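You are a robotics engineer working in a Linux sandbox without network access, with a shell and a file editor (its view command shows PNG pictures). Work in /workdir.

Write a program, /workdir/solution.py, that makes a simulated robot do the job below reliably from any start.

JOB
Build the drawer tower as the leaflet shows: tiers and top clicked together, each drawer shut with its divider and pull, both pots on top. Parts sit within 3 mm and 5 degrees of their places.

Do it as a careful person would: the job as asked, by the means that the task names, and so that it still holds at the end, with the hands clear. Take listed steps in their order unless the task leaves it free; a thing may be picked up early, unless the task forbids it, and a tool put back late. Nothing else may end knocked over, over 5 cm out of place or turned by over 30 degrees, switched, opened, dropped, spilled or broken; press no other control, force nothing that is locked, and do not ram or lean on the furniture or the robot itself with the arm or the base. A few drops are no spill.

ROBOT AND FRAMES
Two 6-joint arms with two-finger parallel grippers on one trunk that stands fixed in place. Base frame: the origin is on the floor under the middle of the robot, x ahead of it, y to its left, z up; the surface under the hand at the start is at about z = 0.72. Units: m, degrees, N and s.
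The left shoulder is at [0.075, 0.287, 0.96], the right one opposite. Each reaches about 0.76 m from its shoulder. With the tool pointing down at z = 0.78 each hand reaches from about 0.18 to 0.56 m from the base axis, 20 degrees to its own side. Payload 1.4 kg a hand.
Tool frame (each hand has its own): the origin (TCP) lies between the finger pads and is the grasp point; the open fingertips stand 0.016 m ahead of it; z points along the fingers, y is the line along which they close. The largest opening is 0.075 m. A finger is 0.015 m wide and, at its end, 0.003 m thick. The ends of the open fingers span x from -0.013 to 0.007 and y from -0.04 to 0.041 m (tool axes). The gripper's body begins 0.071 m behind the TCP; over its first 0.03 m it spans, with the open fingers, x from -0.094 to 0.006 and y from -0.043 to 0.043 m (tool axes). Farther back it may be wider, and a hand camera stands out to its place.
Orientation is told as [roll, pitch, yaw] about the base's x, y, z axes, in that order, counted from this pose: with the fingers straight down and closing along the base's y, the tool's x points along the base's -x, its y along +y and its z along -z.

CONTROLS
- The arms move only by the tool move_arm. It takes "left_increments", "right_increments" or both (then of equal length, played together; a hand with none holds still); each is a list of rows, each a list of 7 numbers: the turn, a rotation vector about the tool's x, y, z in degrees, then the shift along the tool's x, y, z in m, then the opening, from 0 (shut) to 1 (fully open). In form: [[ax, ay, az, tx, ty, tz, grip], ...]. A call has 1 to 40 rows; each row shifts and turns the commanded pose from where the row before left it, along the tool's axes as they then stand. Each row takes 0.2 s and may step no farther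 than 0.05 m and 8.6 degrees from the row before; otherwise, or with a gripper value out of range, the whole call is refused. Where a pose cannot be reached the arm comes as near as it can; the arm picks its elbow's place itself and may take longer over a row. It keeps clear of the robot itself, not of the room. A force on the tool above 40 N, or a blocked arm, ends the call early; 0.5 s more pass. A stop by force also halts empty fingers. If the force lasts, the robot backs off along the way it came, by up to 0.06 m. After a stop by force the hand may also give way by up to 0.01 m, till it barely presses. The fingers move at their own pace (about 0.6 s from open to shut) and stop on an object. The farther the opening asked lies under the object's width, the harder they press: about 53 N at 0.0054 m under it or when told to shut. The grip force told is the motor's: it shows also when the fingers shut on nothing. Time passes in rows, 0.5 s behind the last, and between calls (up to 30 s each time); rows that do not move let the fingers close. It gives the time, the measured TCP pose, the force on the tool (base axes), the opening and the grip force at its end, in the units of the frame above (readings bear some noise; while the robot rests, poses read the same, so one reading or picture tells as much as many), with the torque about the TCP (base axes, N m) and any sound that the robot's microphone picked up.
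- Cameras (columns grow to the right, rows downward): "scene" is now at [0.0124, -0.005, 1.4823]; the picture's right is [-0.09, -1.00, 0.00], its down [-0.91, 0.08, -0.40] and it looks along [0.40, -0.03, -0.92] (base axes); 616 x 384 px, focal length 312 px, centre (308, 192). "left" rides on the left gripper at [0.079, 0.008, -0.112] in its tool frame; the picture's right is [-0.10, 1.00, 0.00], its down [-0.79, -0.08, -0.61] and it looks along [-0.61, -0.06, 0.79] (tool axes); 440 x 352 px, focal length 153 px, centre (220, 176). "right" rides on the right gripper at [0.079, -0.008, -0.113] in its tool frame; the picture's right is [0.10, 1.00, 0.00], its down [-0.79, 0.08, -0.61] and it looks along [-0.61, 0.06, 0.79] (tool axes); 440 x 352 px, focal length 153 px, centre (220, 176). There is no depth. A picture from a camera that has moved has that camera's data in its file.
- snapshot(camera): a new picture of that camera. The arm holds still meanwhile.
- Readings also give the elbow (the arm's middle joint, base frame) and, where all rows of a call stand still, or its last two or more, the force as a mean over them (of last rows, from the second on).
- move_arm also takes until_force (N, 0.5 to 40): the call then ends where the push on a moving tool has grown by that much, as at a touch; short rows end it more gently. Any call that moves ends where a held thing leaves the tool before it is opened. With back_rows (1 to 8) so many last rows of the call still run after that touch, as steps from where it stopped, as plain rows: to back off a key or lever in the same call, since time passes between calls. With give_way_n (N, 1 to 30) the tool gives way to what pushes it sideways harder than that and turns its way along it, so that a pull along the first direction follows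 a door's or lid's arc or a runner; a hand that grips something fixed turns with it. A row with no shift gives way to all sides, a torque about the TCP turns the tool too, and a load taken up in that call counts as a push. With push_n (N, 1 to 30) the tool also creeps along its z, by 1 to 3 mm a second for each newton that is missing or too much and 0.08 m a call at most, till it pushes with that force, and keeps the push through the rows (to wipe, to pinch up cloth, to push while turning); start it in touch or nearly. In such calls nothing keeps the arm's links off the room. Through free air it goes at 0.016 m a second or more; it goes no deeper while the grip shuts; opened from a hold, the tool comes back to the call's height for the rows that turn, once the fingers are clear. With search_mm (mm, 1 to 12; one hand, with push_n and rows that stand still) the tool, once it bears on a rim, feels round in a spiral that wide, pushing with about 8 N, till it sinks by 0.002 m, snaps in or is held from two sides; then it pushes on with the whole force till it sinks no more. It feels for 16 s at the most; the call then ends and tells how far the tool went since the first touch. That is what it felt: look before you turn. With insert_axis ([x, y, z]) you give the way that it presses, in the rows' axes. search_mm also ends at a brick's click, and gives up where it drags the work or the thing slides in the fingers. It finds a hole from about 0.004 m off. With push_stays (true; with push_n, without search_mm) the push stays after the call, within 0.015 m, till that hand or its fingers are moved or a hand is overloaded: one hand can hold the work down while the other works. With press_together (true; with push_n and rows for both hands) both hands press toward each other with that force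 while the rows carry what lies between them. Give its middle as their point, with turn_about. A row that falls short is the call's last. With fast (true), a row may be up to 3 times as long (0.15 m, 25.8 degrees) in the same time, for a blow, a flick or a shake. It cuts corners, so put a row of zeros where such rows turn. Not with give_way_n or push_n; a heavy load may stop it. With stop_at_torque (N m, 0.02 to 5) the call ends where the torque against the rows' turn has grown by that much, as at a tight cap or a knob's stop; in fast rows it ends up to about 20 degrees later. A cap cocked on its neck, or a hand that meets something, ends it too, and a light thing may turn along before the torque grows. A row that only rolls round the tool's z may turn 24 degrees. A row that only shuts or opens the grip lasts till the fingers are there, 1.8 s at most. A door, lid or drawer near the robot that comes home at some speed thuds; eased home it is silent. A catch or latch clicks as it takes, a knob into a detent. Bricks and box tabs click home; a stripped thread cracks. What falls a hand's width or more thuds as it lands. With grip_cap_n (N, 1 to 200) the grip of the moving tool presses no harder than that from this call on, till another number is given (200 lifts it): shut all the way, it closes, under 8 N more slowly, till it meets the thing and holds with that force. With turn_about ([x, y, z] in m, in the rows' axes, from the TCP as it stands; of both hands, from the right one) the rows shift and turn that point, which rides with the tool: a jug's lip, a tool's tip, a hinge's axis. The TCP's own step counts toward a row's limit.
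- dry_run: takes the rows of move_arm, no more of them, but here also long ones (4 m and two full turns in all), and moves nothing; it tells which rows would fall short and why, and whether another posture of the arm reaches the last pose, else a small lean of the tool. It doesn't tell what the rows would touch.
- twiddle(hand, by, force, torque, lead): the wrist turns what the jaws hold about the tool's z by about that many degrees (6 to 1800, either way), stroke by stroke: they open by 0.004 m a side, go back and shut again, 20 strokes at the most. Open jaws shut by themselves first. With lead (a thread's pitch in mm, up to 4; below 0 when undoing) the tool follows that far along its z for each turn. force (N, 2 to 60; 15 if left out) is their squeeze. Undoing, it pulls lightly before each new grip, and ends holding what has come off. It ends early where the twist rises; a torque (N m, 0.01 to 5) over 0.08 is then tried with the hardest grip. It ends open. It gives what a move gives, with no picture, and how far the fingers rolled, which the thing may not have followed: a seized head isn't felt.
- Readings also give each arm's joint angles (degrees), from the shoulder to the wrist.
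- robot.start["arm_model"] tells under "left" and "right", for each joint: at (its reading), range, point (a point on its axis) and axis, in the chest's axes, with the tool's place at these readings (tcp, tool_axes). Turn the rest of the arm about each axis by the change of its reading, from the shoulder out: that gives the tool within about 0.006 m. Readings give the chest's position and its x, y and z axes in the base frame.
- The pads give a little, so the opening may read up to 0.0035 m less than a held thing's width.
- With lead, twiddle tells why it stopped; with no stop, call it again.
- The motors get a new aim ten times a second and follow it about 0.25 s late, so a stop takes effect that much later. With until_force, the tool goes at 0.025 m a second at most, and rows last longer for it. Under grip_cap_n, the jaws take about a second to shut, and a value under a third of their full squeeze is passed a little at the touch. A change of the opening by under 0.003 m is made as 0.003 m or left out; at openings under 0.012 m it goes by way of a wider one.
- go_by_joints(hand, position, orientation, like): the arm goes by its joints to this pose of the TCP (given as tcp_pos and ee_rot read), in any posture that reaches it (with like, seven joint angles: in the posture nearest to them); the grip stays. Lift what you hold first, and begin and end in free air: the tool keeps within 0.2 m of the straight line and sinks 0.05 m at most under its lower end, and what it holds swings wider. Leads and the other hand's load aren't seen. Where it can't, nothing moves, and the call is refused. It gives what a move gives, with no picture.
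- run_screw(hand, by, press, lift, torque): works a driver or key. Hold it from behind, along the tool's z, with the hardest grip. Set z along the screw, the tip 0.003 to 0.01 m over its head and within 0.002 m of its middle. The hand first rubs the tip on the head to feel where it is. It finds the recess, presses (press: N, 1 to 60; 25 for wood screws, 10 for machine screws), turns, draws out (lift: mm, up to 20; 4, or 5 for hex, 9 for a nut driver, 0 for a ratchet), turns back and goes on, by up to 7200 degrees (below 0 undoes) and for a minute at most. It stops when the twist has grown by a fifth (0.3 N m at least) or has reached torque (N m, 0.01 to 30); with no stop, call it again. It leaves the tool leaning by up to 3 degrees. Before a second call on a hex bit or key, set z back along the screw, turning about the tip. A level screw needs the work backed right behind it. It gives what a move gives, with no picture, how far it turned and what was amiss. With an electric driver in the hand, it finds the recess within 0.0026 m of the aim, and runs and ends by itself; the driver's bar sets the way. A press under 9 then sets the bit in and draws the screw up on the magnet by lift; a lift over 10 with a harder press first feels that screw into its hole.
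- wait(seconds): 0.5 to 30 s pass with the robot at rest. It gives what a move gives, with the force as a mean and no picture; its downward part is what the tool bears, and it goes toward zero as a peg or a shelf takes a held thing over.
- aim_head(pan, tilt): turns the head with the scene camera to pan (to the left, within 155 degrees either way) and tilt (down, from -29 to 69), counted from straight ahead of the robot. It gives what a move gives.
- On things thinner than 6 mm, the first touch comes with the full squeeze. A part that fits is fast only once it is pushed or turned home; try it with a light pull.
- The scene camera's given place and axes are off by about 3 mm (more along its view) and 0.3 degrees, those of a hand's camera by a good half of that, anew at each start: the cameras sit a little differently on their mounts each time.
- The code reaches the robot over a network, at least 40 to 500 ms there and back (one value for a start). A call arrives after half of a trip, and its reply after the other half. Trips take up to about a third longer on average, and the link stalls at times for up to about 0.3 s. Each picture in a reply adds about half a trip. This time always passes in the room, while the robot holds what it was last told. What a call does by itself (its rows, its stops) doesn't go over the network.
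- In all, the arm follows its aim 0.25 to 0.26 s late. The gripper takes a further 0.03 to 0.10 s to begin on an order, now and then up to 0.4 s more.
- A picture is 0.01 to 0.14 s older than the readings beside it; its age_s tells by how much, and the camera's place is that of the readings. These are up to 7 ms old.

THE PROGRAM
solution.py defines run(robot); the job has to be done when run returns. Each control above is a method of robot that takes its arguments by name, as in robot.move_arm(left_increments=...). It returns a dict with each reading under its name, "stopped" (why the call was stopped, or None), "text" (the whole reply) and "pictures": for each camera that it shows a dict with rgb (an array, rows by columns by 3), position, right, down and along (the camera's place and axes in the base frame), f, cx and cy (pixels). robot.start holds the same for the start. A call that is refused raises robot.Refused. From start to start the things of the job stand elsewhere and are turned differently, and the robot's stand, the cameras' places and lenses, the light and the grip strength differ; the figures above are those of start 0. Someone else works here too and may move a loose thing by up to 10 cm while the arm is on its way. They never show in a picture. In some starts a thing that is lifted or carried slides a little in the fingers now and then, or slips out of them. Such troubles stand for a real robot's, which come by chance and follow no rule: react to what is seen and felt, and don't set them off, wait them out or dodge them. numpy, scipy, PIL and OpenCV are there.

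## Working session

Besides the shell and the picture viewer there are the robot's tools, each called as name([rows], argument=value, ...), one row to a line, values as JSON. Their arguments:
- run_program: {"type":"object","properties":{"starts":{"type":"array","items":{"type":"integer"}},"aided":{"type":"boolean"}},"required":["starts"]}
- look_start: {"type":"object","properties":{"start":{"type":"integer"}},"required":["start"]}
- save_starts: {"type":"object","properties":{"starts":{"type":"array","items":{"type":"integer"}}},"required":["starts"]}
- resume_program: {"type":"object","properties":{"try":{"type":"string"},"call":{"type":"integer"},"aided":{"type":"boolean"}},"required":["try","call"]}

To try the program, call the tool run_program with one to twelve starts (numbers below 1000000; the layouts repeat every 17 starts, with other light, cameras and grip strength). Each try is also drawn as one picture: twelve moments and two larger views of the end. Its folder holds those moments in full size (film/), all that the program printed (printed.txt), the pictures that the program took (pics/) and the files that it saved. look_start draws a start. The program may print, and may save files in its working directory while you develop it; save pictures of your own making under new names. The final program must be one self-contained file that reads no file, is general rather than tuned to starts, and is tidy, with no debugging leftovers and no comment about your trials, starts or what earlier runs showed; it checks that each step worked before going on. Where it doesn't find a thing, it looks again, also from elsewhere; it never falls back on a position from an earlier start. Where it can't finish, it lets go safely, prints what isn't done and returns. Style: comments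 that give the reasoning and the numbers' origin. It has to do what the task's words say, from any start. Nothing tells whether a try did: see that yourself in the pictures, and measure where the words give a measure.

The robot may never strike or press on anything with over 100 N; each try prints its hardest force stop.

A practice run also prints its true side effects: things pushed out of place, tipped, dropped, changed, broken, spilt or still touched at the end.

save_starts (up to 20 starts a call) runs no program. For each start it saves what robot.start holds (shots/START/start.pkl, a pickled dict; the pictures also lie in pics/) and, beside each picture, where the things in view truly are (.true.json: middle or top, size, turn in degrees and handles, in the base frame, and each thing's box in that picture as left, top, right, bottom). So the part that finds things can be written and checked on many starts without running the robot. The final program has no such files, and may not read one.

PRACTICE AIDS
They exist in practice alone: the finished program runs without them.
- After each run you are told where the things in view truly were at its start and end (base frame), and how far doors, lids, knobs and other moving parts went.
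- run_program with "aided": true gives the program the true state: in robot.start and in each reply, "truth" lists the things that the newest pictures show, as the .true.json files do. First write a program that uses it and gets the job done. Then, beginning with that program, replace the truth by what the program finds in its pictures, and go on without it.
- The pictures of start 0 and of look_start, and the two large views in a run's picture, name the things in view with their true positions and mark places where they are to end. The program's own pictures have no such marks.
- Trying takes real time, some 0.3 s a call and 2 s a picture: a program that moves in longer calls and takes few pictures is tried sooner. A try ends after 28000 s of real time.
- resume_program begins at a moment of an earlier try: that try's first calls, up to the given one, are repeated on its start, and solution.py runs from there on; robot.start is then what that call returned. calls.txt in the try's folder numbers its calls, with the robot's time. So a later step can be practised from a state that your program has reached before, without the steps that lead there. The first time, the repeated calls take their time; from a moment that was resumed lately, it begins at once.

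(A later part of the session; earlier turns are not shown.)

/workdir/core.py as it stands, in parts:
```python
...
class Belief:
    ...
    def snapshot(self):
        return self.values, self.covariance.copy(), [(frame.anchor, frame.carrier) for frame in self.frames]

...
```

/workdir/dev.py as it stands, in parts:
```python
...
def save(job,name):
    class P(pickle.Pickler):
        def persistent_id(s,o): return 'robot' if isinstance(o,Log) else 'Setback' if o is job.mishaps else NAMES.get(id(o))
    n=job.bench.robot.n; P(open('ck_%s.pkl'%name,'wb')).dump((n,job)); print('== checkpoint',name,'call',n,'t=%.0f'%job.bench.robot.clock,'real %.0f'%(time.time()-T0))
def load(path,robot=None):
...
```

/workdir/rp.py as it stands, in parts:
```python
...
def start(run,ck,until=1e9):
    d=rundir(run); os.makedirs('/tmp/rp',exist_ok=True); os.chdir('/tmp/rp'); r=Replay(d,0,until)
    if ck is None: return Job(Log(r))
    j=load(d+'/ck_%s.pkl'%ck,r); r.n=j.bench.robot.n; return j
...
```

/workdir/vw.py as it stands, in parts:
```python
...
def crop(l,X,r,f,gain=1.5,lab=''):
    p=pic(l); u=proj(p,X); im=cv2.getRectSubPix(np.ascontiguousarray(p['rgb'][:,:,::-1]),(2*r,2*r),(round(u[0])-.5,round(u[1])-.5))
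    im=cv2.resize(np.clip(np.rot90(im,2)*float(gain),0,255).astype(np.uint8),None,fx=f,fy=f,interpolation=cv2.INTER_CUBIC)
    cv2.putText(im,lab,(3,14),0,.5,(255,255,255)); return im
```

View /workdir/runs/077_start604/pics/415_scene.png

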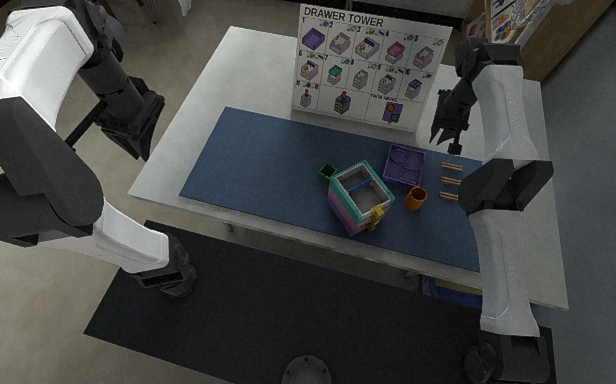

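View /workdir/runs/077_start604/pics/419_left.png

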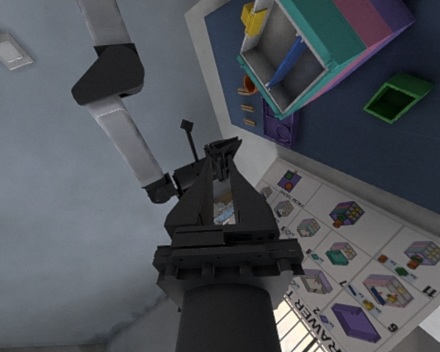

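```bash
cd /workdir && cat src/70_handling.py
```

```text
# ---------------------------------------------------------------------------------------------
# Handling: looking, taking and putting down.
# ---------------------------------------------------------------------------------------------

ASTRAY = 0.12  # how far beyond the board a lost part is sought: someone may move it by 10 cm


class Setback(Exception):
    """A step did not go as planned; it is taken up again from what is then seen."""


class NoGrasp(Setback):
    """No hand can take a part, or there is no place for it; nothing has been done to it."""


def angles_for(arm, tool):
    angles, margin = arm.hand.solve([tool])
    if margin[0] < 0:
        raise Setback('out of reach')
    return angles[0]


class Handling:
    def __init__(self, robot):
        self.bench = Bench(robot)
        self.planner = Planner(self.bench)
        self.parked = set()

    def travel(self, arm, angles, opening=None, wary=False, alone=True):
        """As a rule, only one arm is over the board at a time."""
        if alone:
            self.park(self.bench.other(arm))
        self.parked.discard(arm)
        arm.bound_for = angles
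        self.go(arm, angles, opening, wary)

    def go(self, arm, angles, opening=None, wary=False):
        """If wary, it looks out before it comes down. Where the robot stops short of its own trunk,
        nothing has been touched, and another way is tried."""
        for _ in range(3):
            arm.regain_step()
            path, barred = self.planner.route(arm, angles), len(arm.hand.barred)
            if path is None:
                raise Setback('there is no free way')
            arm.opening = arm.opening if opening is None else opening
            if wary and len(path) > 1:
                arrived = arm.follow(path[:-1]) and self.look_out(arm) and arm.follow(path[-1:])
            else:
                arrived = arm.follow(path)
            self.check_grip(arm)
            if arrived:
                return
            if len(arm.hand.barred) == barred:
                break
        raise Setback('the arm was stopped on its way')

    def look_out(self, arm):
        """Makes sure that no part tall enough to be hit has left its place."""
        tall = [thing for thing in self.bench.loose() if thing.shape not in (PULL, DIVIDER)]
        for thing in self.bench.moved_things(self.bench.close_view(arm), tall):
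            thing.forget()
            raise Setback(f'the {thing.name} has been moved')
        return True

    def travel_to(self, arm, tool, opening=None, wary=False):
        self.travel(arm, angles_for(arm, tool), opening, wary)

    def park(self, arm):
        """Beside the board and high up, where the arm hides nothing from the head's camera."""
        if arm not in self.parked:
            place = pose((0.25, np.copysign(0.42, arm.chain.points[0, 1]), 1.0), FINGERS_DOWN)
            self.go(arm, arm.hand.solve([place])[0][0])
            self.parked.add(arm)

    def park_both(self):
        for arm in sorted(self.bench.arms, key=lambda arm: -arm.hand.pose[2, 3]):
            self.park(arm)

    def slide(self, arm, *tools, **options):
        path = arm.line(*tools)
        arrived = path is not None and arm.follow(path, **options)
        self.check_grip(arm)
        if not arrived:
            raise Setback('a straight move fell short')

    def settle(self, arm, tool, within, tries=3):
        """Each move ends about 0.6 mm off by chance, and more after a long one, so correct and read again."""
        for _ in range(tries):
            miss = motion_to(tool, arm.hand.pose)
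            if np.linalg.norm(miss[:3]) + 0.03 * np.linalg.norm(miss[3:]) < within:
                break
            self.slide(arm, tool)

    def press(self, arm, angles, force):
        """Presses straight down at the fingertips, which touch at these angles."""
        tip = carry(arm.hand.poses(angles), TIP * Z)
        if not arm.follow([angles], pace=0.008, free=False, extra=[arm.give(angles, force, tip)]):
            raise Setback('the press was stopped')
        arm.in_step &= force < 24  # from about 28 N on, the robot shifts its commanded pose without a word

    def look(self, arm, wanted=()):
        return self.bench.observe(self.bench.close_view(arm), wanted)

    def views_of(self, target, count, distance=0.2, face=None):
        """Takes a hand's camera to unlike places from which it sees a point; yields the arm each time."""
        options = [(cost, arm, angles) for arm in self.bench.arms if not arm.held
                   for cost, angles in self.planner.viewpoints(arm, target, distance, face)]
        return self.visit(options, count)

    def views_round(self, thing, count):
        face = thing.pose[:3, 1] if thing.shape is DIVIDER else None
        return self.views_of(carry(thing.pose, thing.shape.middle), count, face=face)

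    def visit(self, options, count):
        visited = []
        while options and len(visited) < count:
            costs = [cost + 0.5 * (arm in self.parked)
                     - 1.5 * min((np.linalg.norm(angles - other) for other in visited), default=0)
                     for cost, arm, angles in options]
            _, arm, angles = options.pop(int(np.argmin(costs)))
            visited.append(angles)
            self.travel(arm, angles)
            yield arm

    def take_stock(self):
        bench = self.bench
        self.park_both()
        if bench.board is None:
            view = bench.overview()
            bench.find_board(view)
            bench.survey(view, bench.things)
        for arm in bench.arms:
            self.calibrate(arm)
        self.find_missing()
        bench.fixed += [(HOLDER, divider.pose, 'wood') for divider in bench.dividers if divider.found]

    def calibrate(self, arm):
        """Pictures of the big parts from unlike postures tell how the arm's readings are off."""
        marks = self.bench.marks()
        marks.sort(key=lambda thing: np.linalg.norm(thing.pose[:2, 3] - (0.4, arm.chain.points[0, 1] / 2)))
        options = [(cost, arm, angles) for mark in marks[:4]
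                   for cost, angles in self.planner.viewpoints(arm, mark.pose[:3, 3], 0.26)]
        good = 0
        for _ in self.visit(options, 6):
            good += bool(self.look(arm))
            if good == 3:
                break

    def find_missing(self):
        """Looks for the parts whose place is not known: with the head's camera, then with the hands'."""
        bench = self.bench

        def missing():
            return [thing for thing in bench.things if not thing.found]

        if missing():
            self.park_both()
            view = bench.overview()
            # From afar, a fallen part may seem to stand.
            bench.survey(view, [thing for thing in missing() if thing.losses < 2], ASTRAY)
            self.find_fallen(view, missing())
        for x, y in itertools.product((-0.11, 0.09), (-0.3, -0.1, 0.1, 0.3)):
            for arm in self.views_of(carry(bench.board, np.array([x, y, 0])), 1, 0.28) if missing() else ():
                view = bench.close_view(arm)
                bench.observe(view)
                bench.survey(view, missing(), ASTRAY)
                self.find_fallen(view, missing())
        for thing in missing():
            thing.forget()

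    def find_fallen(self, view, things):
        """Looks from three sides at the blobs of their colours that a view shows."""
        bench, eye = self.bench, view.frame.pose
        leads = {thing: [bench.perch(view, spot) for spot in bench.seeds(view, thing, ASTRAY)[:2]]
                 for thing in things if thing.losses > 1}
        for thing, spots in leads.items():
            while spots and not thing.found:
                spot, sightings = spots.pop(0), [(view, eye)]
                for face in (X, Y, Z):
                    for arm in self.views_of(spot, 1, 0.19 + 1.5 * thing.shape.radius, face):
                        close_view = bench.close_view(arm)
                        bench.observe(close_view)
                        sightings.append((close_view, arm.camera.pose))
                if len(sightings) > 2:
                    bench.locate(thing, sightings, spot)

    def check_stock(self):
        for thing in self.bench.moved_things(self.bench.overview(), self.bench.loose()):
            thing.forget()
        self.find_missing()

    def examine(self, arm, thing):
        """Finds a loose part anew in a picture from close by."""
        view = self.bench.close_view(arm)
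        seen = self.recognise(view, thing)
        if seen and thing.shape in (POT, CUP) and thing.losses > 1 and self.bench.turn_over_if_closed(view, thing):
            raise Setback(f'the {thing.name} lies the other way round')
        return seen

    def recognise(self, view, thing):
        bench = self.bench
        if thing.fallen:
            return thing in bench.observe(view, [thing])
        if thing.examined and thing in bench.observe(view, [thing]):
            return True
        if not thing.examined:
            bench.observe(view, besides=[thing])
        score, T = bench.match(view, thing, thing.pose[:3, 3], 0.012)
        in_place = score > 0.7 * FAIR_SCORE and bench.adopt(view, thing, T, 0.3)
        thing.examined = in_place or bool(bench.survey(view, [thing], ASTRAY))
        return thing.examined

    def inspect(self, thing):
        if not any(self.examine(arm, thing) for arm in self.views_round(thing, 2)):
            thing.forget()
            raise Setback(f'the {thing.name} is not in its place')

    def take(self, thing, choose):
        """Picks a loose part up, by the move that choose() gives (if any) once the part has been seen closely."""
        if isinstance(thing.carrier, Hand):
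            return choose()
        # A pull is too small for the head's camera to tell its turn; the hand that takes a divider sees it edge on.
        if thing.shape in (PULL, DIVIDER) and not thing.examined and not thing.fallen:
            self.inspect(thing)
        for _ in range(4):
            move = choose()
            if move is None:
                return None
            arm, approach, believed = move.arm, skewed(move.grasp, move.skew), thing.pose
            self.travel_to(arm, short_of(thing, thing.pose @ approach.pose, 0.02), approach.opening, wary=True)
            if not self.examine(arm, thing):
                self.inspect(thing)
                continue
            thing.turn_nearest_to(believed)
            if alongside(thing.pose, believed, 8, 8):
                try:
                    tool = self.grasp(arm, thing, move.grasp, move.skew)
                except Setback:
                    thing.forget(upset=True)
                    raise
                self.slide(arm, lifted(tool, 0.03))
                return move
        raise Setback(f'the {thing.name} was elsewhere each time')

    def grasp(self, arm, thing, grasp, skew):
        """Gets hold of the part. Returns the tool's pose at which it did."""
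        approach = skewed(grasp, skew)
        tool = thing.pose @ approach.pose
        self.slide(arm, short_of(thing, tool, 0.005), tool)
        self.settle(arm, tool, 1.5 * MM)
        if grasp.feel:
            self.slide(arm, tool @ pose(grasp.feel * Z), pace=0.003, free=False)
        error = motion_to(inverse(arm.hand.pose) @ thing.pose @ approach.pose, np.eye(4))
        if skew.any():  # a hard grip would jam the part against the board or in its holder
            arm.grip(0.0, grip_cap_n=6)
            arm.follow(arm.line(lifted(tool, 0.015)) or [], pace=0.005, free=False)
        # The pads give, so the opening may read up to 3.5 mm less than the part's width.
        if not -4.5 * MM < arm.grip(0.0, grip_cap_n=200) - grasp.width < 2 * MM or arm.reading('gripper_width') < 1 * MM:
            arm.grip(approach.opening)
            raise Setback(f'the fingers missed the {thing.name}')
        # The pads square the part up and centre it; within their plane it stays as it stood. Only twisted
        # pads meet it at two corners first, on which it may swing by 10 mm and 20 degrees.
        across, shift = np.abs(grasp.pose[:3, 1]), spread(4, 4) * abs(skew[0]) + spread(6, 9) * bool(skew[1])
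        thing.put(arm.hand.pose @ moved(np.eye(4), error * (1, 0, 1, 0, 1, 0)) @ inverse(grasp.pose),
                  spread(0.6, 0.6) + shift * np.r_[1 - across, across], arm.hand, remembered=np.r_[1 - across, across])
        arm.held, arm.grasp = thing, grasp
        return tool

    def hand_over(self, giver, move):
        thing, (taker, grasp, T, skew) = giver.held, move
        self.travel_to(giver, T @ inverse(thing.local))
        self.watch(giver)
        self.travel(taker, angles_for(taker, short_of(thing, thing.pose @ grasp.pose, 0.03)), grasp.opening, alone=False)
        self.look(taker, [thing])
        self.grasp(taker, thing, grasp, skew)
        self.release(giver)
        self.withdraw(giver, giver.hand.pose @ pose(-0.05 * Z))
        self.park(giver)
        self.watch(taker)

    def release(self, arm):
        arm.grip(arm.grasp.opening)
        arm.held = None

    def watch(self, arm, others=()):
        """Looks at the held part, and at other things. Returns those that the picture bears out."""
        seen = self.look(arm, [arm.held, *others])
        self.check_grip(arm)
        return seen

    def show(self, arm):
        """A hand sees the divider that it holds edge on, so the head's camera has to tell whether it has slid.
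        That is coarser than what was known before, and is only taken up if it differs."""
        thing, bench = arm.held, self.bench
        self.travel_to(arm, self.planner.showing(arm))
        before, believed = bench.belief.snapshot(), thing.local
        thing.loosen(sliding(thing))
        if thing not in bench.observe(bench.overview(), [thing]) or alongside(thing.local, believed, 4, 2):
            bench.belief.restore(before)

    def check_grip(self, arm):
        thing = arm.held
        if thing and arm.reading('gripper_width') < arm.grasp.width / 3:
            arm.held = None
            thing.forget(upset=True)
            raise Setback(f'the {thing.name} has slipped out')

    def withdraw(self, arm, tool):
        """Straight toward a pose, as far as the arm reaches."""
        way = motion_to(tool, arm.hand.pose)
        lines = (arm.line(moved(arm.hand.pose, share * way)) for share in (1, 0.7, 0.45, 0.2))
        arm.follow(next((line for line in lines if line), []), pace=0.02)

    def back_off(self, arm):
        """Up out of whatever the hand has got into."""
        if arm.hand.pose[2, 3] < 0.96:
            self.withdraw(arm, lifted(arm.hand.pose, 0.06))
        arm.regain_step()

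    def put_down(self, arm, goal):
        thing = arm.held
        self.travel_to(arm, lifted(goal, 0.025) @ inverse(thing.local), wary=True)
        self.watch(arm)
        tool = goal @ inverse(thing.local)
        self.slide(arm, lifted(tool, 0.006))
        self.slide(arm, lifted(tool, -0.002), free=False)
        self.watch(arm)
        T = thing.pose
        if (thing.shape.outline @ (T - goal)[2, :3] + (T - goal)[2, 3]).max() > 9 * MM:  # half the height of a pull
            raise Setback(f'something has been put where the {thing.name} was to go')
        self.release(arm)
        thing.put(upright(*T[:2, 3], BOARD_TOP, yaw_of(T)), standing(1.5, 1.5), remembered=(1, 1, 0, 0, 0, 1))
        tipped = tilt_of(goal) > DEG  # then it rests on a finger, which is drawn out from under it
        self.withdraw(arm, arm.hand.pose @ pose(-0.05 * Z) if tipped else above(thing, arm.hand.pose, 0.02))
        if tipped:
            thing.forget(upset=True)
            self.find_missing()
        elif not self.examine(arm, thing):
            self.inspect(thing)
        if thing.fallen or not thing.found:
            raise Setback(f'the {thing.name} does not stand yet')
```

```bash
cd /workdir && ls runs | tail -8; ls runs/073_start604; sed -n '368,378p' runs/073_start604/calls.txt | cut -c1-260; for r in 074 075 076 077; do echo == $r; cut -c1-330 runs/${r}_start604/printed.txt | head -30; done; python3 - <<'E'
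import pickle
s=pickle.load(open('shots/0/start.pkl','rb'))
print(s['arm_model']['right']['range'])
E
```

```text
073_start608
073_start609
073_start610
073_start611
074_start604
075_start604
076_start604
077_start604
calls.txt
film
film.png
pics
printed.txt
solution.py
368 601.4 s move_arm
369 601.5 s snapshot
370 601.8 s snapshot
371 607.1 s move_arm
372 608.1 s move_arm
373 609.2 s go_by_joints
374 612.7 s move_arm
375 612.8 s snapshot
376 613.1 s snapshot
377 618.6 s move_arm
378 618.6 s snapshot
== 074
clock: 607.1
left_tcp_pos: [0.2474, 0.4146, 1.0053]
left_ee_rot: [-0.2, 1.7, 0.1]
left_wrist_force: [0.8, 0.5, 0.7]
left_wrist_torque: [0.03, -0.02, 0.02]
left_gripper_width: 0.017
left_grasp_force: 0.2
left_joint angles: [-26.0, -1.4, 0.0, 100.5, 82.5, 90.5, -25.9]
left_elbow: [0.072, 0.306, 1.224]
right_tcp_pos: [0.5532, -0.1796, 0.8811]
right_ee_rot: [1.4, -11.1, -1.9]
right_wrist_force: [-3.5, -1.2, -4.0]
right_wrist_torque: [0.17, -0.76, 0.07]
right_gripper_width: 0.0168
right_grasp_force: 0.1
right_joint angles: [13.0, 63.0, 0.0, 30.4, 75.5, 91.5, 14.5]
right_elbow: [0.3091, -0.2429, 1.0801]
right joints allow a turn about the tool's z of: [100.0, -130.0]
chest position: [-0.0, -0.0, 0.96]
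chest axes: [[1.0, 0.0, 0.0001], [0.0, 1.0, 0.0], [-0.0001, 0.0, 1.0]]
head pan, tilt: [15.0, 62.7]
== 075
None ['clock: 658.8', 'right_tcp_pos: [0.368, -0.0051, 0.8855]', 'right_ee_rot: [-4.1, 0.9, 137.3]', 'right_wrist_force: [-0.8, -0.6, 22.1]', 'right_wrist_torque: [-0.12, 0.31, -0.05]', 'right_gripper_width: 0.0', 'right_grasp_force: 41.9', 'right_joint angles: [50.1, 32.9, 0.0, 84.0, 59.1, 91.1, -87.3]', 'right_elbow: [0.1651, 
None [-0.1, 0.6, 22.5]
None [-3.3, -5.1, 0.8]  of: [210.0, -20.0]
chest position: [0.0001, -0.0, 0.96]
chest axes: [[1.0, 0.0, -0.0001], [0.0, 1.0, -0.0001], [0.0001, 0.0001, 1.0]]
head pan, tilt: [15.0, 62.7]
stops so far: 1, the hardest at 40 N
== 076
None ['clock: 608.1', 'right_tcp_pos: [0.5827, -0.173, 0.8946]', 'right_ee_rot: [3.5, -18.0, -2.6]', 'right_wrist_force: [-16.8, -4.4, -7.0]', 'right_wrist_torque: [0.31, -1.68, 0.05]', 'right_gripper_width: 0.0168', 'right_grasp_force: 0.1', 'right_joint angles: [12.9, 64.6, 0.0, 24.6, 72.5, 91.4, 14.8]', 'right_elbow: [0.3121,
== 077
[[-148.0, 173.0], [-88.0, 118.0], [0.0, 0.0], [2.0, 175.0], [-88.0, 88.0], [2.0, 178.0], [-118.0, 118.0]]
[{'name': 'drawer tower leaflet', 'centre': [0.785, 0.046, 0.853], 'size': [0.42, 0.193, 0.265], 'yaw': -89.0, 'tilt': 0, 'foot_top_z': [0.72, 0.985]}]
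stopped (right hand): the force on the tool passed its limit at 40 N (the readings are from after the stop); the commanded pose is now the measured one [0.578, -0.1748, 0.8652] [2.6, -15.5, -2.5] [10.1, 2.7, 0.8] [0.02, -0.04, -0.05] [12.9, 65.2, 0.0, 30.0, 69.2, 91.5, 14.8] ['stops so far: 1, the hardest at 40 N', 'stopped (rig
None [0.5686, -0.1772, 0.8643] [2.0, -13.2, -2.4] [3.2, 1.6, -0.3] [0.0, 0.04, -0.02] [12.8, 65.5, 0.0, 29.5, 71.8, 91.6, 14.8] ['stops so far: 1, the hardest at 40 N']
None [0.5544, -0.1777, 0.8577] [1.6, -11.9, -2.2] [14.3, 2.7, -0.3] [-0.04, 0.09, 0.07] [13.1, 60.3, 0.0, 40.9, 66.9, 91.6, 14.9] ["right joints allow a turn about the tool's z of: [100.0, -130.0]", 'stops so far: 1, the hardest at 40 N']
None [0.5524, -0.1766, 0.8671] [2.3, -14.1, -2.4] [9.8, 2.4, 1.1] [-0.03, 0.07, 0.03] [13.3, 55.5, 0.0, 47.9, 62.4, 91.6, 15.2] ["right joints allow a turn about the tool's z of: [100.0, -130.0]", 'stops so far: 1, the hardest at 40 N']
None [0.543, -0.1756, 0.8621] [2.3, -13.8, -2.4] [10.3, 0.7, 1.1] [-0.01, 0.08, 0.03] [13.6, 52.7, 0.0, 54.2, 59.1, 91.6, 15.6] ["right joints allow a turn about the tool's z of: [100.0, -140.0]", 'stops so far: 1, the hardest at 40 N']
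None [0.5313, -0.1763, 0.8566] [2.2, -13.3, -2.4] [8.4, 2.4, 0.9] [0.01, 0.12, -0.01] [13.9, 49.9, 0.0, 60.6, 56.1, 91.6, 15.8] ["right joints allow a turn about the tool's z of: [100.0, -140.0]", 'stops so far: 1, the hardest at 40 N']
[[-148.0, 173.0], [-88.0, 118.0], [0.0, 0.0], [2.0, 175.0], [-88.0, 88.0], [2.0, 178.0], [-118.0, 118.0]]
```

```bash
cd /workdir && cat src/80_job.py
```

```text
# ---------------------------------------------------------------------------------------------
# The job.
# ---------------------------------------------------------------------------------------------

class Joint:
    """How a part goes into its seat on another part.

    The fits have about half a millimetre of play, less than the arm's scatter. So the part goes in
    tilted, its lowest corner (the pivot) well inside the opening; it is dragged until that corner
    meets the wall, and set straight on the way down. The soft arm makes a drag of 4 mm about 1 N.
    A step is the pivot's x, y, z from its seated place (mm) and the pitch and roll (degrees).
    A part that is less than its catch (mm) over the seat can only go down into it."""

    def __init__(self, seat, pivot, entry, rest, play, catch=3.5, nod=0):
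        self.seat, self.pivot, self.play, self.catch = pose(np.array(seat) * MM), np.array(pivot) * MM, play, catch * MM
        self.entry, self.rest, self.rise = entry, rest, (entry[0][2] + 10) * MM
        self.at_rest = self.seat @ turned_about(self.pivot * Y, nod * DEG * X)

    def poses(self, steps, side, sweep=1):
        """A side of -1 mirrors the steps; with a wider sweep they begin farther inside the opening."""
        return [self.seat @ pose(np.array([side * (x * sweep if x < 0 else x), y, z]) * MM)
                @ turned_about(self.pivot * (side, 1, 1), np.radians([pitch, side * roll, 0]))
                for x, y, z, pitch, roll in steps]

    def stages(self, carrier, side):
        """What a grasp has to allow: the way down from above, and the steps with the full tilt."""
        from_seat = inverse(carrier.pose @ self.seat)
        return rising(self.rise) + [carrier.pose @ T @ from_seat for T in self.poses(self.entry[:3], side)]


# The walls' top is 37 mm over the seat. Going in with its back first, the drawer turns the tier
# into line like the blades of scissors. The last step shuts it.
DRAWER_JOINT = Joint((0, -1.5, 6.7), (42.4, 59.4, 0),
                     [(-3, -5, 46, -4, 7), (-3, -5, 33, -4, 7), (3.5, -5, 33, -4, 7), (4, -5, 29, -4, 2), (2.5, -4.5, 23, -2, 0)],
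                     [(1, -4, 12, 0, 0), (0, -3, 1, 0, 0), (0, 4, 0, 0, 0)], spread((0.3, 1.5, 0.1), (0.1, 0.1, 0.3)), catch=20)
# The inner flange rides on the wall's top, 19.5 mm over the seat, till the outer one, hanging lower,
# is stopped by the wall; then one groove drops over the wall, and is dragged to the notch's side.
PULL_JOINT = Joint((0, -64.9, 15.5), (13, 7, 0),
                   [(-1.5, -2.8, 24, 12, 13), (-1.5, -2.8, 17, 12, 13), (-1, 3.5, 17, 12, 13), (5, 1.5, 16.5, 7, 12),
                    (4, 0.7, 13, 2, 3), (2, 0, 10, 0, 0)],
                   [(0, 2, 3, 0, 0), (0, 2.5, -1.5, 0, 0)], spread((0.3, 0.4, 0.2), (1.5, 0.5, 1)), catch=14.5, nod=3)
# The rails are flared at the top, 31 mm over the seat; only the length is tight.
DIVIDER_JOINT = Joint((0, 12, 4), (39, 0, 0),
                      [(-2.8, 0, 37, 0, 7), (-2.8, 0, 26.5, 0, 7), (4.5, 0, 26.5, 0, 7), (3.5, 0.5, 22, 0, 2),
                       (1.5, 1.5, 17, 0, 0)],
                      [(0, 2.5, 3, 0, 0), (0, 2.5, -1.5, 0, 0)], spread((0.3, 0.4, 0.2), (1.5, 0.2, 0.5)), catch=19)
# The pegs, 6 mm high, find their holes from 1.5 mm off; a spiral under a growing load does the rest.
SPIRAL = [(r * np.cos(r * 5), r * np.sin(r * 5), 4.5 - r, 0, 0) for r in np.arange(1.5, 4.2, 0.2)]
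TIER_JOINT = Joint((0, 0, 44), (0, 0, 0), [(0, 0, 10, 0, 0), (0, 0, 3.5, 0, 0), *SPIRAL, (0, 0, -1.5, 0, 0)],
                   [], spread((0.2, 0.2, 0.7), 0.2))
# The rims of the pots' sockets are 6 mm high.
POT_JOINT = Joint((20, -28, 9), (20, 20, 0),
                  [(-2.5, -2.5, 12, -9, 9), (-2.5, -2.5, 1.5, -9, 9), (3.5, 3.5, 1.5, -9, 9), (3.5, 3.5, 0, -2, 2),
                   (0, 0, -2, 0, 0)],
                  [], spread((0.4, 0.4, 0.3), (0.1, 0.1, 1)))
CUP_JOINT = Joint((-20, 28, 9), (22, 0, 0),
                  [(-3, 0, 12, 0, 9), (-3, 0, 1.5, 0, 9), (4, 0, 1.5, 0, 9), (4, 0, 0, 0, 2), (0, 0, -2, 0, 0)],
                  [], spread((0.4, 0.4, 0.3), 0.1))

SITE = Solid([box(-52 - 12, 52 + 12, -62 - 30, 62 + 8, 0, 155)])  # the tower, with room for fingers
ELBOW_ROOM = Solid([np.vstack([circle(130, 0, 12), circle(130, 50, 12)])])  # all that a leaning gripper sweeps
CLICK_FORCES = (4, 14, 20, 25, 31)  # N; push fits take up to 24 N, and the joints' friction eats some
DRAWER_SLIDE = spread((0, 2, 0), 0)
SHUTTING_OVERSHOOTS = (4 * MM, 6 * MM, 9 * MM)  # the arm gives that much under 1 to 2 N, too little to shift the tower
SWEEPS = (1, 1, 2, 2, 1)  # one for each try: from either side, then again allowing for twice the error
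PATIENCE = 8  # setbacks in a row
MOST_STEPS = 90  # the job takes 22; the rest is for setbacks and for parts that have to be stood up


def alike(thing, T):
    """The poses that a part's symmetry makes the same as T."""
    return [T @ upright(0, 0, 0, angle) for angle in np.arange(0, 2 * np.pi - 0.01, max(thing.shape.period, np.pi / 4))]


class Job(Handling):
    def __init__(self, robot):
        super().__init__(robot)
        self.site = None
        self.mishaps = Setback, robot.Refused, ValueError  # the last comes from fitting a picture that shows nothing

    def choose_site(self):
        """Where both hands reach with the fingers straight down and little is in the way. The front
        faces the right arm, which has the pulls and dividers on its side."""
        options = []
        for x, y in itertools.product(np.arange(0.30, 0.56, 0.01), np.arange(-0.1, 0.05, 0.01)):
            T = upright(x, y, BOARD_TOP, -45 * DEG)
            overhang = max(0, self.bench.off_board(carry(T, TIER.outline)).max())
            options.append((np.hypot(x - 0.34, y + 0.02) + 0.025 * len(self.blockers(T)) + 10 * overhang, T))
        self.site = min(options, key=first_of)[1]

    def blockers(self, site):
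        return [thing for thing in self.bench.loose() if thing is not self.bench.tiers[0]
                and SITE.distance(carry(inverse(site) @ thing.pose, thing.shape.outline)).min() < 0]

    def hemmed_in(self, thing):
        """Whether no hand could take a part beside the finished tower. Tipped pads have too little hold on the tray."""
        ways, skew = self.planner.ways_to_take(thing, [*self.bench.fixed, (SITE, self.site, None)])
        return not ways or (thing.shape is TRAY and skew.any())

    def make_room(self, tier):
        """Before the tower grows by a tier, moves what it would cut off. On a full board, that waits for the next tier."""
        for thing in self.bench.loose():
            if thing is not tier and distances(thing.pose, self.site) < 0.3 and self.hemmed_in(thing):
                with contextlib.suppress(NoGrasp):
                    self.clear_away(thing)

    def fetch(self, thing, goals, waiting=()):
        """Ends with the part in a hand, in a grasp that suits one of the goals; on the way it may be
        put down and taken anew. Without goals, any place will do that leaves room for the waiting parts."""
        for arm in self.bench.arms:
            if arm.held not in (None, thing):
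                self.clear_away(arm.held)
        reserved = [(ELBOW_ROOM, other.pose, None) for other in waiting]
        for _ in range(7):
            move = self.take(thing, lambda: self.planner.plan(thing, goals, (SITE, self.site, None), reserved))
            if move is None:
                neighbour = self.planner.in_the_way(thing, waiting) or next(iter(self.blockers(self.site)), None)
                if len(waiting) > 1 or neighbour in (None, thing, *waiting):
                    break
                self.clear_away(neighbour, [*waiting, thing])
            elif not goals or any(move.goal is goal for goal, _ in goals):
                return move
            else:
                self.put_down(move.arm, move.goal)
        raise NoGrasp(f'there is no way to grasp the {thing.name}')

    def clear_away(self, thing, waiting=()):
        move = self.fetch(thing, [], waiting)
        self.put_down(move.arm, move.goal)

    def rescue(self, thing):
        """Stands a fallen part up. A divider would only just stand, so it stays in a hand instead."""
        move = self.fetch(thing, [])
        flat = thing.shape is DIVIDER and move.grasp.feel
        if flat and (meeting := self.planner.meeting(move.arm)):
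            self.hand_over(move.arm, meeting)
        elif flat or thing.shape is not DIVIDER:
            self.put_down(move.arm, move.goal)

    def set_base(self, base):
        for pull in self.bench.pulls:
            if pull.found and not pull.examined:
                self.inspect(pull)
        for thing in self.blockers(self.site):
            self.clear_away(thing)
        self.make_room(base)
        move = self.fetch(base, [(self.site, PLAIN_LIFT)])
        self.put_down(move.arm, move.goal)
        base.built = True

    def offset(self, thing, carrier, seat):
        """Where a part is, counted from a seat and in its axes."""
        return motion_to(inverse(carrier.pose @ seat) @ thing.pose, np.eye(4))

    def watch_tower(self, arm):
        tower = self.bench.tower()
        return any(thing in tower for thing in self.watch(arm, tower))

    def shake(self, touched, share):
        """Touching the tower may shift it, or a drawer in it."""
        self.bench.tiers[0].loosen(share * standing(2, 1.5))
        if touched.shape is DRAWER:
            touched.loosen(share * DRAWER_SLIDE)

    def height_over(self, thing, T):
        """How far the highest corner of a part's underside is over that underside at pose T."""
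        return carry(inverse(T) @ thing.pose, thing.shape.outline * (1, 1, 0))[:, 2].max()

    def is_in(self, thing, carrier, joint, place, height):
        """Whether a part is less than so high over a place in a joint, and not beside it. Each wrong
        place at that depth is 5 mm off or more; between the side walls there is none."""
        beside = (np.abs(self.offset(thing, carrier, place)) - joint.play)[bool(joint.rest):2]
        return self.height_over(thing, carrier.pose @ place) < height and beside.max() < 3.5 * MM

    def insert(self, arm, carrier, joint, side, sweep):
        """One try at bringing the held part home. Tells whether its seat has caught it."""
        thing = arm.held

        def tools(steps):
            return [carrier.pose @ T @ inverse(thing.local) for T in joint.poses(steps, side, sweep)]

        self.slide(arm, tools(joint.entry)[0])
        self.watch_tower(arm)
        self.settle(arm, tools(joint.entry)[0], 1.5 * MM)
        self.slide(arm, *tools(joint.entry)[1:], pace=0.004, free=False)
        if joint.rest and self.is_in(thing, carrier, joint, joint.poses(joint.entry, side)[-1], 4.5 * MM):
            self.slide(arm, *tools(joint.rest), pace=0.006, free=False)
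        self.shake(carrier, 1)
        self.watch_tower(arm)
        return self.is_in(thing, carrier, joint, joint.seat, joint.catch)

    def look_from_aside(self, arm, carrier, joint):
        """A big part hides the tower when it is right over it, so each try begins with a look from one side."""
        seat = carrier.pose @ joint.seat
        tool = lifted(seat, joint.rise + 0.01) @ inverse(arm.held.local)
        aside = [pose(share * (seat - tool)[:3, 3] * (1, 1, 0)) @ tool for share in (1.2, 0.6, 0)]
        self.travel_to(arm, aside[int(np.argmax(np.isfinite(posture_cost(arm, np.array(aside)))))])
        if not self.watch_tower(arm):
            raise Setback('the tower is not in its place')

    def lift_out(self, arm, carrier, over):
        """Ends a failed try, and tells whether the part came free. If the drawer comes along, both go back.
        With a pull, the tapered finger may be what is wedged, in the notch; rocking sideways frees that."""
        wedged, is_pull = arm.hand.pose, arm.held.shape is PULL
        rocked = [turned_about(carry(wedged, TIP * Z), angle * DEG * carrier.pose[:3, 1]) @ wedged for angle in (10, -10, 0)]
        for _ in range(3 if is_pull else 1):
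            self.slide(arm, lifted(wedged, max(0, (over - wedged)[2, 3])))
            if carrier.shape is not DRAWER or carrier in self.watch(arm, self.bench.tower()):
                return True
            self.slide(arm, wedged, pace=0.006, free=False)
            if is_pull:
                arm.follow(arm.line(*rocked) or [], pace=0.006, free=False)
        return False

    def build_in(self, thing, carrier, joint):
        if thing.shape is TIER and not thing.carrier:
            self.make_room(thing)
        seat = carrier.pose @ joint.seat
        move = self.fetch(thing, [(T, joint.stages(carrier, side)) for T in alike(thing, seat) for side in (1, -1)])
        arm, snaps = move.arm, move.arm.snaps
        thing.turn_nearest_to(thing.pose @ inverse(move.goal) @ seat)
        for attempt, sweep in enumerate(SWEEPS):
            if thing.shape is DIVIDER:
                self.show(arm)
            self.look_from_aside(arm, carrier, joint)
            seat, grasp = carrier.pose @ joint.seat, self.planner.grasps_of(thing)[:1]
            sides = [side for side in (1, -1)
                     if (arm, 0) in self.planner.holds(thing, seat, grasp, joint.stages(carrier, side))] or [1, -1]
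            over = lifted(seat, joint.rise) @ inverse(thing.local)
            self.slide(arm, over)
            if self.insert(arm, carrier, joint, sides[attempt % len(sides)], sweep) or not self.lift_out(arm, carrier, over):
                return self.let_go(arm, carrier, joint, arm.snaps > snaps)
        if thing.shape is not DIVIDER:  # it may lie otherwise in the fingers than it seems to, so take it anew
            self.back_off(arm)
            self.clear_away(thing)
        raise Setback(f'the {thing.name} would not go in')

    def let_go(self, arm, carrier, joint, snapped):
        """A part that the fingers held askew sticks on the way down. Let go, it rights itself and drops;
        a light push with the shut fingers makes sure of that."""
        thing = arm.held
        clear, stuck = above(thing, arm.hand.pose, 0.025), self.height_over(thing, carrier.pose @ joint.seat) > 3.5 * MM
        self.release(arm)
        thing.put(carrier.pose @ joint.at_rest, joint.play, carrier)
        thing.home = joint is TIER_JOINT and snapped
        self.withdraw(arm, clear)
        if stuck:
            arm.grip(0.0)
            self.slide(arm, above(thing, clear, -0.004), pace=0.008, free=False)
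            self.withdraw(arm, above(thing, clear, 0.025))
            arm.grip(arm.grasp.opening)
        self.shake(carrier, 0.5)
        # Edge on, a divider that is still stuck would look no different.
        viewers = itertools.chain([] if stuck and thing.shape is DIVIDER else [arm], self.views_round(thing, 2))
        if not any(thing in self.look(viewer, [*self.bench.tower(), thing]) for viewer in viewers):
            raise Setback(f'the {thing.name} is not in its seat')
        thing.built = True

    def click(self, thing):
        """Presses with shut fingers on a tier's floor, amid its four pegs, ever harder till it snaps."""
        floor = (1 - thing.shape.hit(Z, -Z[None])[0][0]) / MM
        pokes = [grasp for along, y in itertools.product((X, Y, unit(X + Y), unit(X - Y)), (4, 2))
                 for grasp in pinches(thing.shape, (0, y, floor), along, 0, -4, gaps=(0,), cost=(4 - y) / 4)]
        ways = self.planner.holds(thing, thing.pose, pokes, rising(0.05))
        if not ways:
            raise Setback(f'no hand can press on the {thing.name}')
        arm, index = min(ways, key=lambda way: ways[way] + (way[0] in self.parked))
        self.travel_to(arm, above(thing, thing.pose @ pokes[index].pose, 0.02), 0.0)
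        if thing not in self.look(arm, self.bench.tower()):
            raise Setback('the tower is not in its place')
        tool, snaps = lifted(thing.pose @ pokes[index].pose, -4 * MM), arm.snaps
        self.slide(arm, lifted(tool, 0.008))
        self.settle(arm, lifted(tool, 0.008), 1.5 * MM)
        angles = arm.hand.solve([tool], arm.hand.angles)[0][0]
        for force in CLICK_FORCES:
            if arm.snaps == snaps:
                self.press(arm, angles, force)
        self.shake(thing, 1)
        thing.home, thing.tries = arm.snaps > snaps, thing.tries + 1
        self.back_off(arm)
        if not thing.home:
            raise Setback(f'the {thing.name} did not click')

    def stands_out(self, drawer):
        return -self.offset(drawer, drawer.carrier, DRAWER_JOINT.seat)[1]

    def pushes(self, pull, way):
        """The cheapest arm and tool pose, told in the tier's frame, with the shut fingertips on the
        knob of a shut drawer, that is also free so far before it."""
        tier = pull.carrier.carrier.pose
        knob = tier @ DRAWER_JOINT.seat @ PULL_JOINT.seat @ pose((0, PULL.low[1], 0.009))
        skin, tips = gripper_skin(0), np.array([(x, y, TIP) for x in (-8.5 * MM, 7 * MM) for y in (-3 * MM, 3 * MM)])
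        before, ends, nearness = pose(-way * knob[:3, 1]), [], []
        for side, lean, roll in itertools.product(np.radians([0, 35, -35, 60, -60]), np.radians([25, 40, 55]),
                                                  np.arange(12) * 30 * DEG):
            R = turn(side * Z) @ turn(lean * X) @ turn(roll * Z) @ FINGERS_DOWN
            tool = knob @ pose(-max(tips @ R.T, key=lambda tip: tip[1]), R)
            if clearance(carry(before @ tool, skin), self.bench.obstacles()) > 5 * MM \
                    and clearance(carry(tool, skin), self.bench.obstacles([pull, pull.carrier])) > 5 * MM:
                ends.append(tool)
                nearness.append(2 - clearance(carry(tool, BODY_SKIN), self.bench.obstacles(), 0.04) / 0.02)
        stages = np.array(ends), before @ ends, before @ ends @ pose(-0.04 * Z)
        options = [(cost + nearness[i] + (arm in self.parked), i, arm) for arm in self.bench.arms if ends
                   for i, cost in enumerate(np.max([posture_cost(arm, tools) for tools in stages], 0))]
        cost, i, arm = min(options, key=first_of, default=(np.inf, 0, None))
        if not np.isfinite(cost):
            raise Setback('no hand can reach a pull')
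        return arm, inverse(tier) @ ends[i]

    def shut(self, pull):
        """Looks at a drawer from in front, and pushes it home by its knob till it is seen to be shut."""
        bench, drawer = self.bench, pull.carrier
        way = max(self.stands_out(drawer), 0) + 0.012
        arm, touch = self.pushes(pull, way)

        def tool(beyond):
            return drawer.carrier.pose @ pose(beyond * Y) @ touch

        self.travel_to(arm, tool(-way) @ pose(-0.04 * Z), 0.0)
        for beyond in (*SHUTTING_OVERSHOOTS, None):
            for other in bench.drawers:
                other.loosen(DRAWER_SLIDE)
            seen = self.look(arm, [*bench.tower(), *bench.drawers, *bench.pulls])
            if not any(thing in seen for thing in bench.tower()):
                raise Setback('the tower is not in its place')
            # Shut to 0.8 mm and known to as much leaves a safe margin to the 3 mm that are allowed.
            measured = (pull in seen or drawer in seen) and np.linalg.norm(drawer.doubt(drawer.carrier)[:3]) < 0.8 * MM
            drawer.home = measured and self.stands_out(drawer) < 0.8 * MM
            if drawer.home:
                return
            if beyond is None:
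                drawer.tries += 1
                raise Setback('a drawer would not shut')
            self.slide(arm, tool(-way))
            self.settle(arm, tool(-way), 1.5 * MM)
            self.slide(arm, tool(beyond), pace=0.003, free=False)
            self.slide(arm, tool(-way), tool(-way) @ pose(-0.04 * Z))
            self.shake(drawer, 1)

    def next_step(self):
        """The first step of the leaflet that is not done yet, as (parts that would do, carrier, joint)."""
        bench = self.bench

        def built_on(carrier, things):
            return next((thing for thing in things if thing.built and thing.carrier is carrier), None)

        steps = []
        for tier, upper in zip(bench.tiers, [*bench.tiers[1:], bench.tray]):
            drawer = built_on(tier, bench.drawers)
            steps += [(bench.drawers, tier, DRAWER_JOINT), (bench.pulls, drawer, PULL_JOINT),
                      (bench.dividers, drawer, DIVIDER_JOINT), ([upper], tier, TIER_JOINT)]
        steps += [([bench.pot], bench.tray, POT_JOINT), ([bench.cup], bench.tray, CUP_JOINT)]
        return next((step for step in steps if not built_on(step[1], step[0])), None)

    def nearest(self, things):
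        """A part that is in a hand, else the one next to the tower."""
        spare = [thing for thing in things if thing.found and not thing.built]
        if not spare:
            raise Setback(f'no {things[0].name} is to be found')
        return min(spare, key=lambda thing: distances(thing.pose, self.site) - isinstance(thing.carrier, Hand))

    def find_tower(self):
        """Makes sure of the tower's place; it may have been pushed or moved by up to 10 cm. Tells whether it was seen."""
        bench, tower = self.bench, self.bench.tower()
        close_views = map(bench.close_view, self.views_of(tower[0].pose[:3, 3], 2, 0.32))
        for view in itertools.chain([bench.overview()], close_views):
            before = bench.belief.snapshot()
            for doubt in (standing(2, 2), standing(35, 12)):
                bench.tiers[0].loosen(doubt)
                if tower[0] in bench.align(view, tower):
                    self.site = bench.tiers[0].pose
                    return True
                bench.belief.restore(before)
        return False

    def review(self, thing, joint):
        """A part was let go in its seat but not seen there. If it turns out to sit amiss, it is taken anew."""
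        thing.loosen(spread(3, 4))
        if not sum(thing in self.look(arm, [*self.bench.tower(), thing]) for arm in self.views_round(thing, 3)):
            thing.forget(upset=True)
        else:
            thing.built = (np.abs(self.offset(thing, thing.carrier, joint.seat)) < spread(2, 5) + 2 * joint.play).all()

    def recover(self):
        """After a setback: hands clear, and a fresh look at the tower."""
        for arm in self.bench.arms:
            if arm not in self.parked:
                self.back_off(arm)
        self.park_both()
        if self.bench.tower() and not self.find_tower():
            self.find_missing()  # a part that has fallen onto it may hide it
            if not self.find_tower():
                raise Setback('the tower is nowhere to be seen')
        things, carrier, joint = self.next_step() or ([], None, None)
        for thing in things:
            if thing.carrier is carrier and not thing.built:
                self.review(thing, joint)

    def advance(self):
        """Does the next thing that is to be done. Tells whether there was one."""
        bench, step = self.bench, self.next_step()
        unclicked = [thing for thing in (*bench.tiers[1:], bench.tray) if thing.built and not thing.home and thing.tries < 2]
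        unshut = [pull for pull in bench.pulls if pull.built and not pull.carrier.home and pull.carrier.tries < 3]
        if self.site is None:
            self.take_stock()
            self.choose_site()
        elif unclicked:
            self.click(unclicked[0])
        elif step:
            self.check_stock()
            fallen = [thing for thing in bench.loose() if thing.fallen and (thing.shape is not DIVIDER or thing in step[0])]
            if fallen:
                self.rescue(fallen[0])
            elif bench.tiers[0].built:
                self.build_in(self.nearest(step[0]), *step[1:])
            else:
                self.set_base(self.nearest(bench.tiers[:1]))
        elif unshut:
            self.shut(max(unshut, key=lambda pull: pull.pose[2, 3]))
        else:
            return False
        return True

    def work(self):
        """Goes on, step by step, till all is done or one step has failed too often."""
        setbacks = 0
        for _ in range(MOST_STEPS):
            try:
                if setbacks:
                    self.recover()
                if not self.advance():
                    return
                setbacks = 0
            except self.mishaps as setback:
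                print('Setback:', setback)
                setbacks += 1
                if setbacks == PATIENCE:
                    return
            for arm in self.bench.arms:
                arm.shunned = arm.shunned + [arm.bound_for] * (arm not in self.parked) if setbacks else []

    def leave(self):
        """Puts down what is still held, and takes the hands away from the work."""
        for arm in self.bench.arms:
            with contextlib.suppress(*self.mishaps):
                if arm not in self.parked:
                    self.back_off(arm)
            for _ in range(3):
                with contextlib.suppress(*self.mishaps):
                    if arm.held:
                        self.clear_away(arm.held)
                    self.park(arm)

    def left_undone(self):
        bench = self.bench
        stacked = [thing for thing in (*bench.tiers[1:], bench.tray) if thing.built]
        return ([f'the {thing.name} is not built in' for thing in bench.things if not thing.built]
                + [f'the {thing.name} was not heard to click' for thing in stacked if not thing.home]
                + ['a drawer was not seen shut' for drawer in bench.drawers if drawer.built and not drawer.home])


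def run(robot):
    job = Job(robot)
    job.work()
    job.leave()
    undone = job.left_undone()
    print('Not done: ' + '; '.join(undone) + '.' if undone else 'The drawer tower is built.')
```

```bash
cd /workdir && cat > solution.py <<'E'
import numpy as np
def run(robot):
    s = robot.start
    def show(r):
        print(r['stopped'], r['clock'], r['right_tcp_pos'], r['right_ee_rot'], r['right_wrist_force'], r['right_wrist_torque'], r['right_joint angles'])
    show(s)
    for i in range(6):
        p = robot.snapshot(camera='right')['pictures']['right']
        print(np.round(p['position'], 4), np.round(p['along'], 3))
    robot.snapshot(camera='scene')
    for i in range(5):
        show(robot.move_arm(right_increments=[[0, 0, 0, 0, 0, 0, 0.225]]))
    show(robot.wait(seconds=2))
    show(robot.wait(seconds=2))
E
```

```text
(no output)
```

resume_program(try="073_start604", call=371)

```text
start 604: the program ran to its end; ended at 617 s after 14 calls; force stops 0; side effects: none; picture: runs/078_start604/film.png
truly, at the start (base frame, m): drawer tier middle [0.596, 0.001, 0.751], turned -107.0 degrees; drawer pull middle [0.32, -0.155, 0.736], turned -6.0 degrees; small drawer middle [0.375, 0.2, 0.743], turned -94.0 degrees; drawer divider middle [0.585, -0.28, 0.741], turned -90.0 degrees; drawer pull middle [0.298, -0.25, 0.736], turned 124.0 degrees; small drawer middle [0.403, -0.066, 0.743], turned -89.0 degrees; drawer divider middle [0.533, -0.28, 0.741], turned -90.0 degrees; drawer divider middle [0.481, -0.28, 0.741], turned -90.0 degrees; drawer pull middle [0.345, -0.283, 0.736], turned 105.0 degrees; small drawer middle [0.405, 0.395, 0.743], turned -138.0 degrees; pen cup middle [0.434, -0.178, 0.756], turned -3.0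 degrees; clip pot middle [0.456, 0.073, 0.743], turned -111.0 degrees; drawer tier middle [0.569, 0.362, 0.751], turned -88.0 degrees; drawer tier middle [0.52, 0.186, 0.751], turned 82.0 degrees; top tray middle [0.545, -0.14, 0.736], turned -94.0 degrees; work board middle [0.46, 0.02, 0.727], turned -90.0 degrees
truly, at the end (base frame, m): drawer tier middle [0.372, -0.025, 0.751], turned -45.0 degrees; drawer pull middle [0.323, -0.072, 0.757], turned -45.0 degrees; small drawer middle [0.37, -0.027, 0.75], turned -45.0 degrees; drawer divider middle [0.379, -0.018, 0.84], turned 135.0 degrees; drawer pull middle [0.325, -0.073, 0.802], turned -45.0 degrees; small drawer middle [0.371, -0.026, 0.795], turned -45.0 degrees; drawer pull middle [0.325, -0.072, 0.846], turned -45.0 degrees; small drawer middle [0.371, -0.026, 0.839], turned -45.0 degrees; pen cup middle [0.434, -0.178, 0.756], turned -3.0 degrees; clip pot middle [0.456, 0.073, 0.743], turned -111.0 degrees; drawer tier middle [0.372, -0.025, 0.795], turned -45.0 degrees; drawer tier middle [0.372, -0.025, 0.839], turned -45.0 degrees; top tray middle [0.545, -0.14, 0.736], turned -94.0 degrees; work board middle [0.46, 0.02, 0.727], turned -90.0 degrees; drawer tower leaflet middle [0.785, 0.046, 0.853], turned -89.0 degrees
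None 607.1 [0.5532, -0.1796, 0.8811] [1.4, -11.1, -1.9] [-3.5, -1.2, -4.0] [0.17, -0.76, 0.07] [13.0, 63.0, 0.0, 30.4, 75.5, 91.5, 14.5]
[ 0.453  -0.1875  0.9748] [ 0.747  0.054 -0.663]
[ 0.4527 -0.1878  0.9741] [ 0.744  0.053 -0.666]
[ 0.4533 -0.1879  0.9748] [ 0.748  0.054 -0.662]
[ 0.4536 -0.1876  0.9753] [ 0.75   0.054 -0.66 ]
[ 0.4535 -0.1877  0.9751] [ 0.749  0.054 -0.66 ]
[ 0.4535 -0.1877  0.9751] [ 0.749  0.054 -0.66 ]
None 608.5 [0.5541, -0.1805, 0.882] [1.4, -11.3, -1.9] [-11.4, -1.8, -4.3] [0.18, -0.81, 0.0] [12.9, 63.0, 0.0, 30.1, 75.6, 91.5, 14.5]
None 609.3 [0.5542, -0.1805, 0.8821] [1.4, -11.3, -1.9] [-11.1, -2.4, -4.6] [0.24, -0.83, 0.01] [12.9, 63.0, 0.0, 30.1, 75.6, 91.5, 14.5]
None 610.1 [0.5542, -0.1805, 0.8821] [1.4, -11.3, -1.9] [-11.5, -2.8, -3.9] [0.21, -0.81, 0.0] [12.9, 63.0, 0.0, 30.1, 75.6, 91.5, 14.5]
None 610.9 [0.5542, -0.1805, 0.8821] [1.4, -11.3, -1.9] [-10.8, -3.4, -5.3] [0.19, -0.82, 0.04] [12.9, 63.0, 0.0, 30.1, 75.6, 91.5, 14.5]
None 611.6 [0.5543, -0.1805, 0.8821] [1.4, -11.3, -1.9] [-11.5, -2.8, -4.4] [0.18, -0.83, 0.04] [12.9, 63.1, 0.0, 30.1, 75.6, 91.5, 14.5]
None 614.2 [0.5544, -0.1805, 0.8822] [1.4, -11.3, -2.0] [-10.7, -2.5, -4.0] [0.22, -0.84, 0.02] [12.9, 63.1, 0.0, 30.0, 75.6, 91.5, 14.5]
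None 616.8 [0.5546, -0.1805, 0.8823] [1.4, -11.4, -2.0] [-10.5, -2.4, -3.9] [0.19, -0.83, 0.08] [12.8, 63.1, 0.0, 30.0, 75.6, 91.5, 14.5]
```

```bash
cd /workdir && cp sol_073.py solution.py && ls runs/078_start604/pics && python3 - <<'E'
from PIL import Image
import glob
f=glob.glob('runs/078_start604/pics/*scene.png')[0]
a=Image.open(f).convert('RGB').crop((330,0,616,230)).resize((858,690),Image.LANCZOS)
g=sorted(glob.glob('runs/078_start604/pics/*right.png'))[-1]
b=Image.open(g).convert('RGB').resize((660,528),Image.LANCZOS)
c=Image.new('RGB',(858+660,690)); c.paste(a,(0,0)); c.paste(b,(858,0)); c.save('v/a.png')
E
```

```text
414_right.json
414_right.png
415_right.json
415_right.png
416_right.json
416_right.png
417_right.json
417_right.png
418_right.json
418_right.png
419_right.json
419_right.png
420_scene.json
420_scene.png
```

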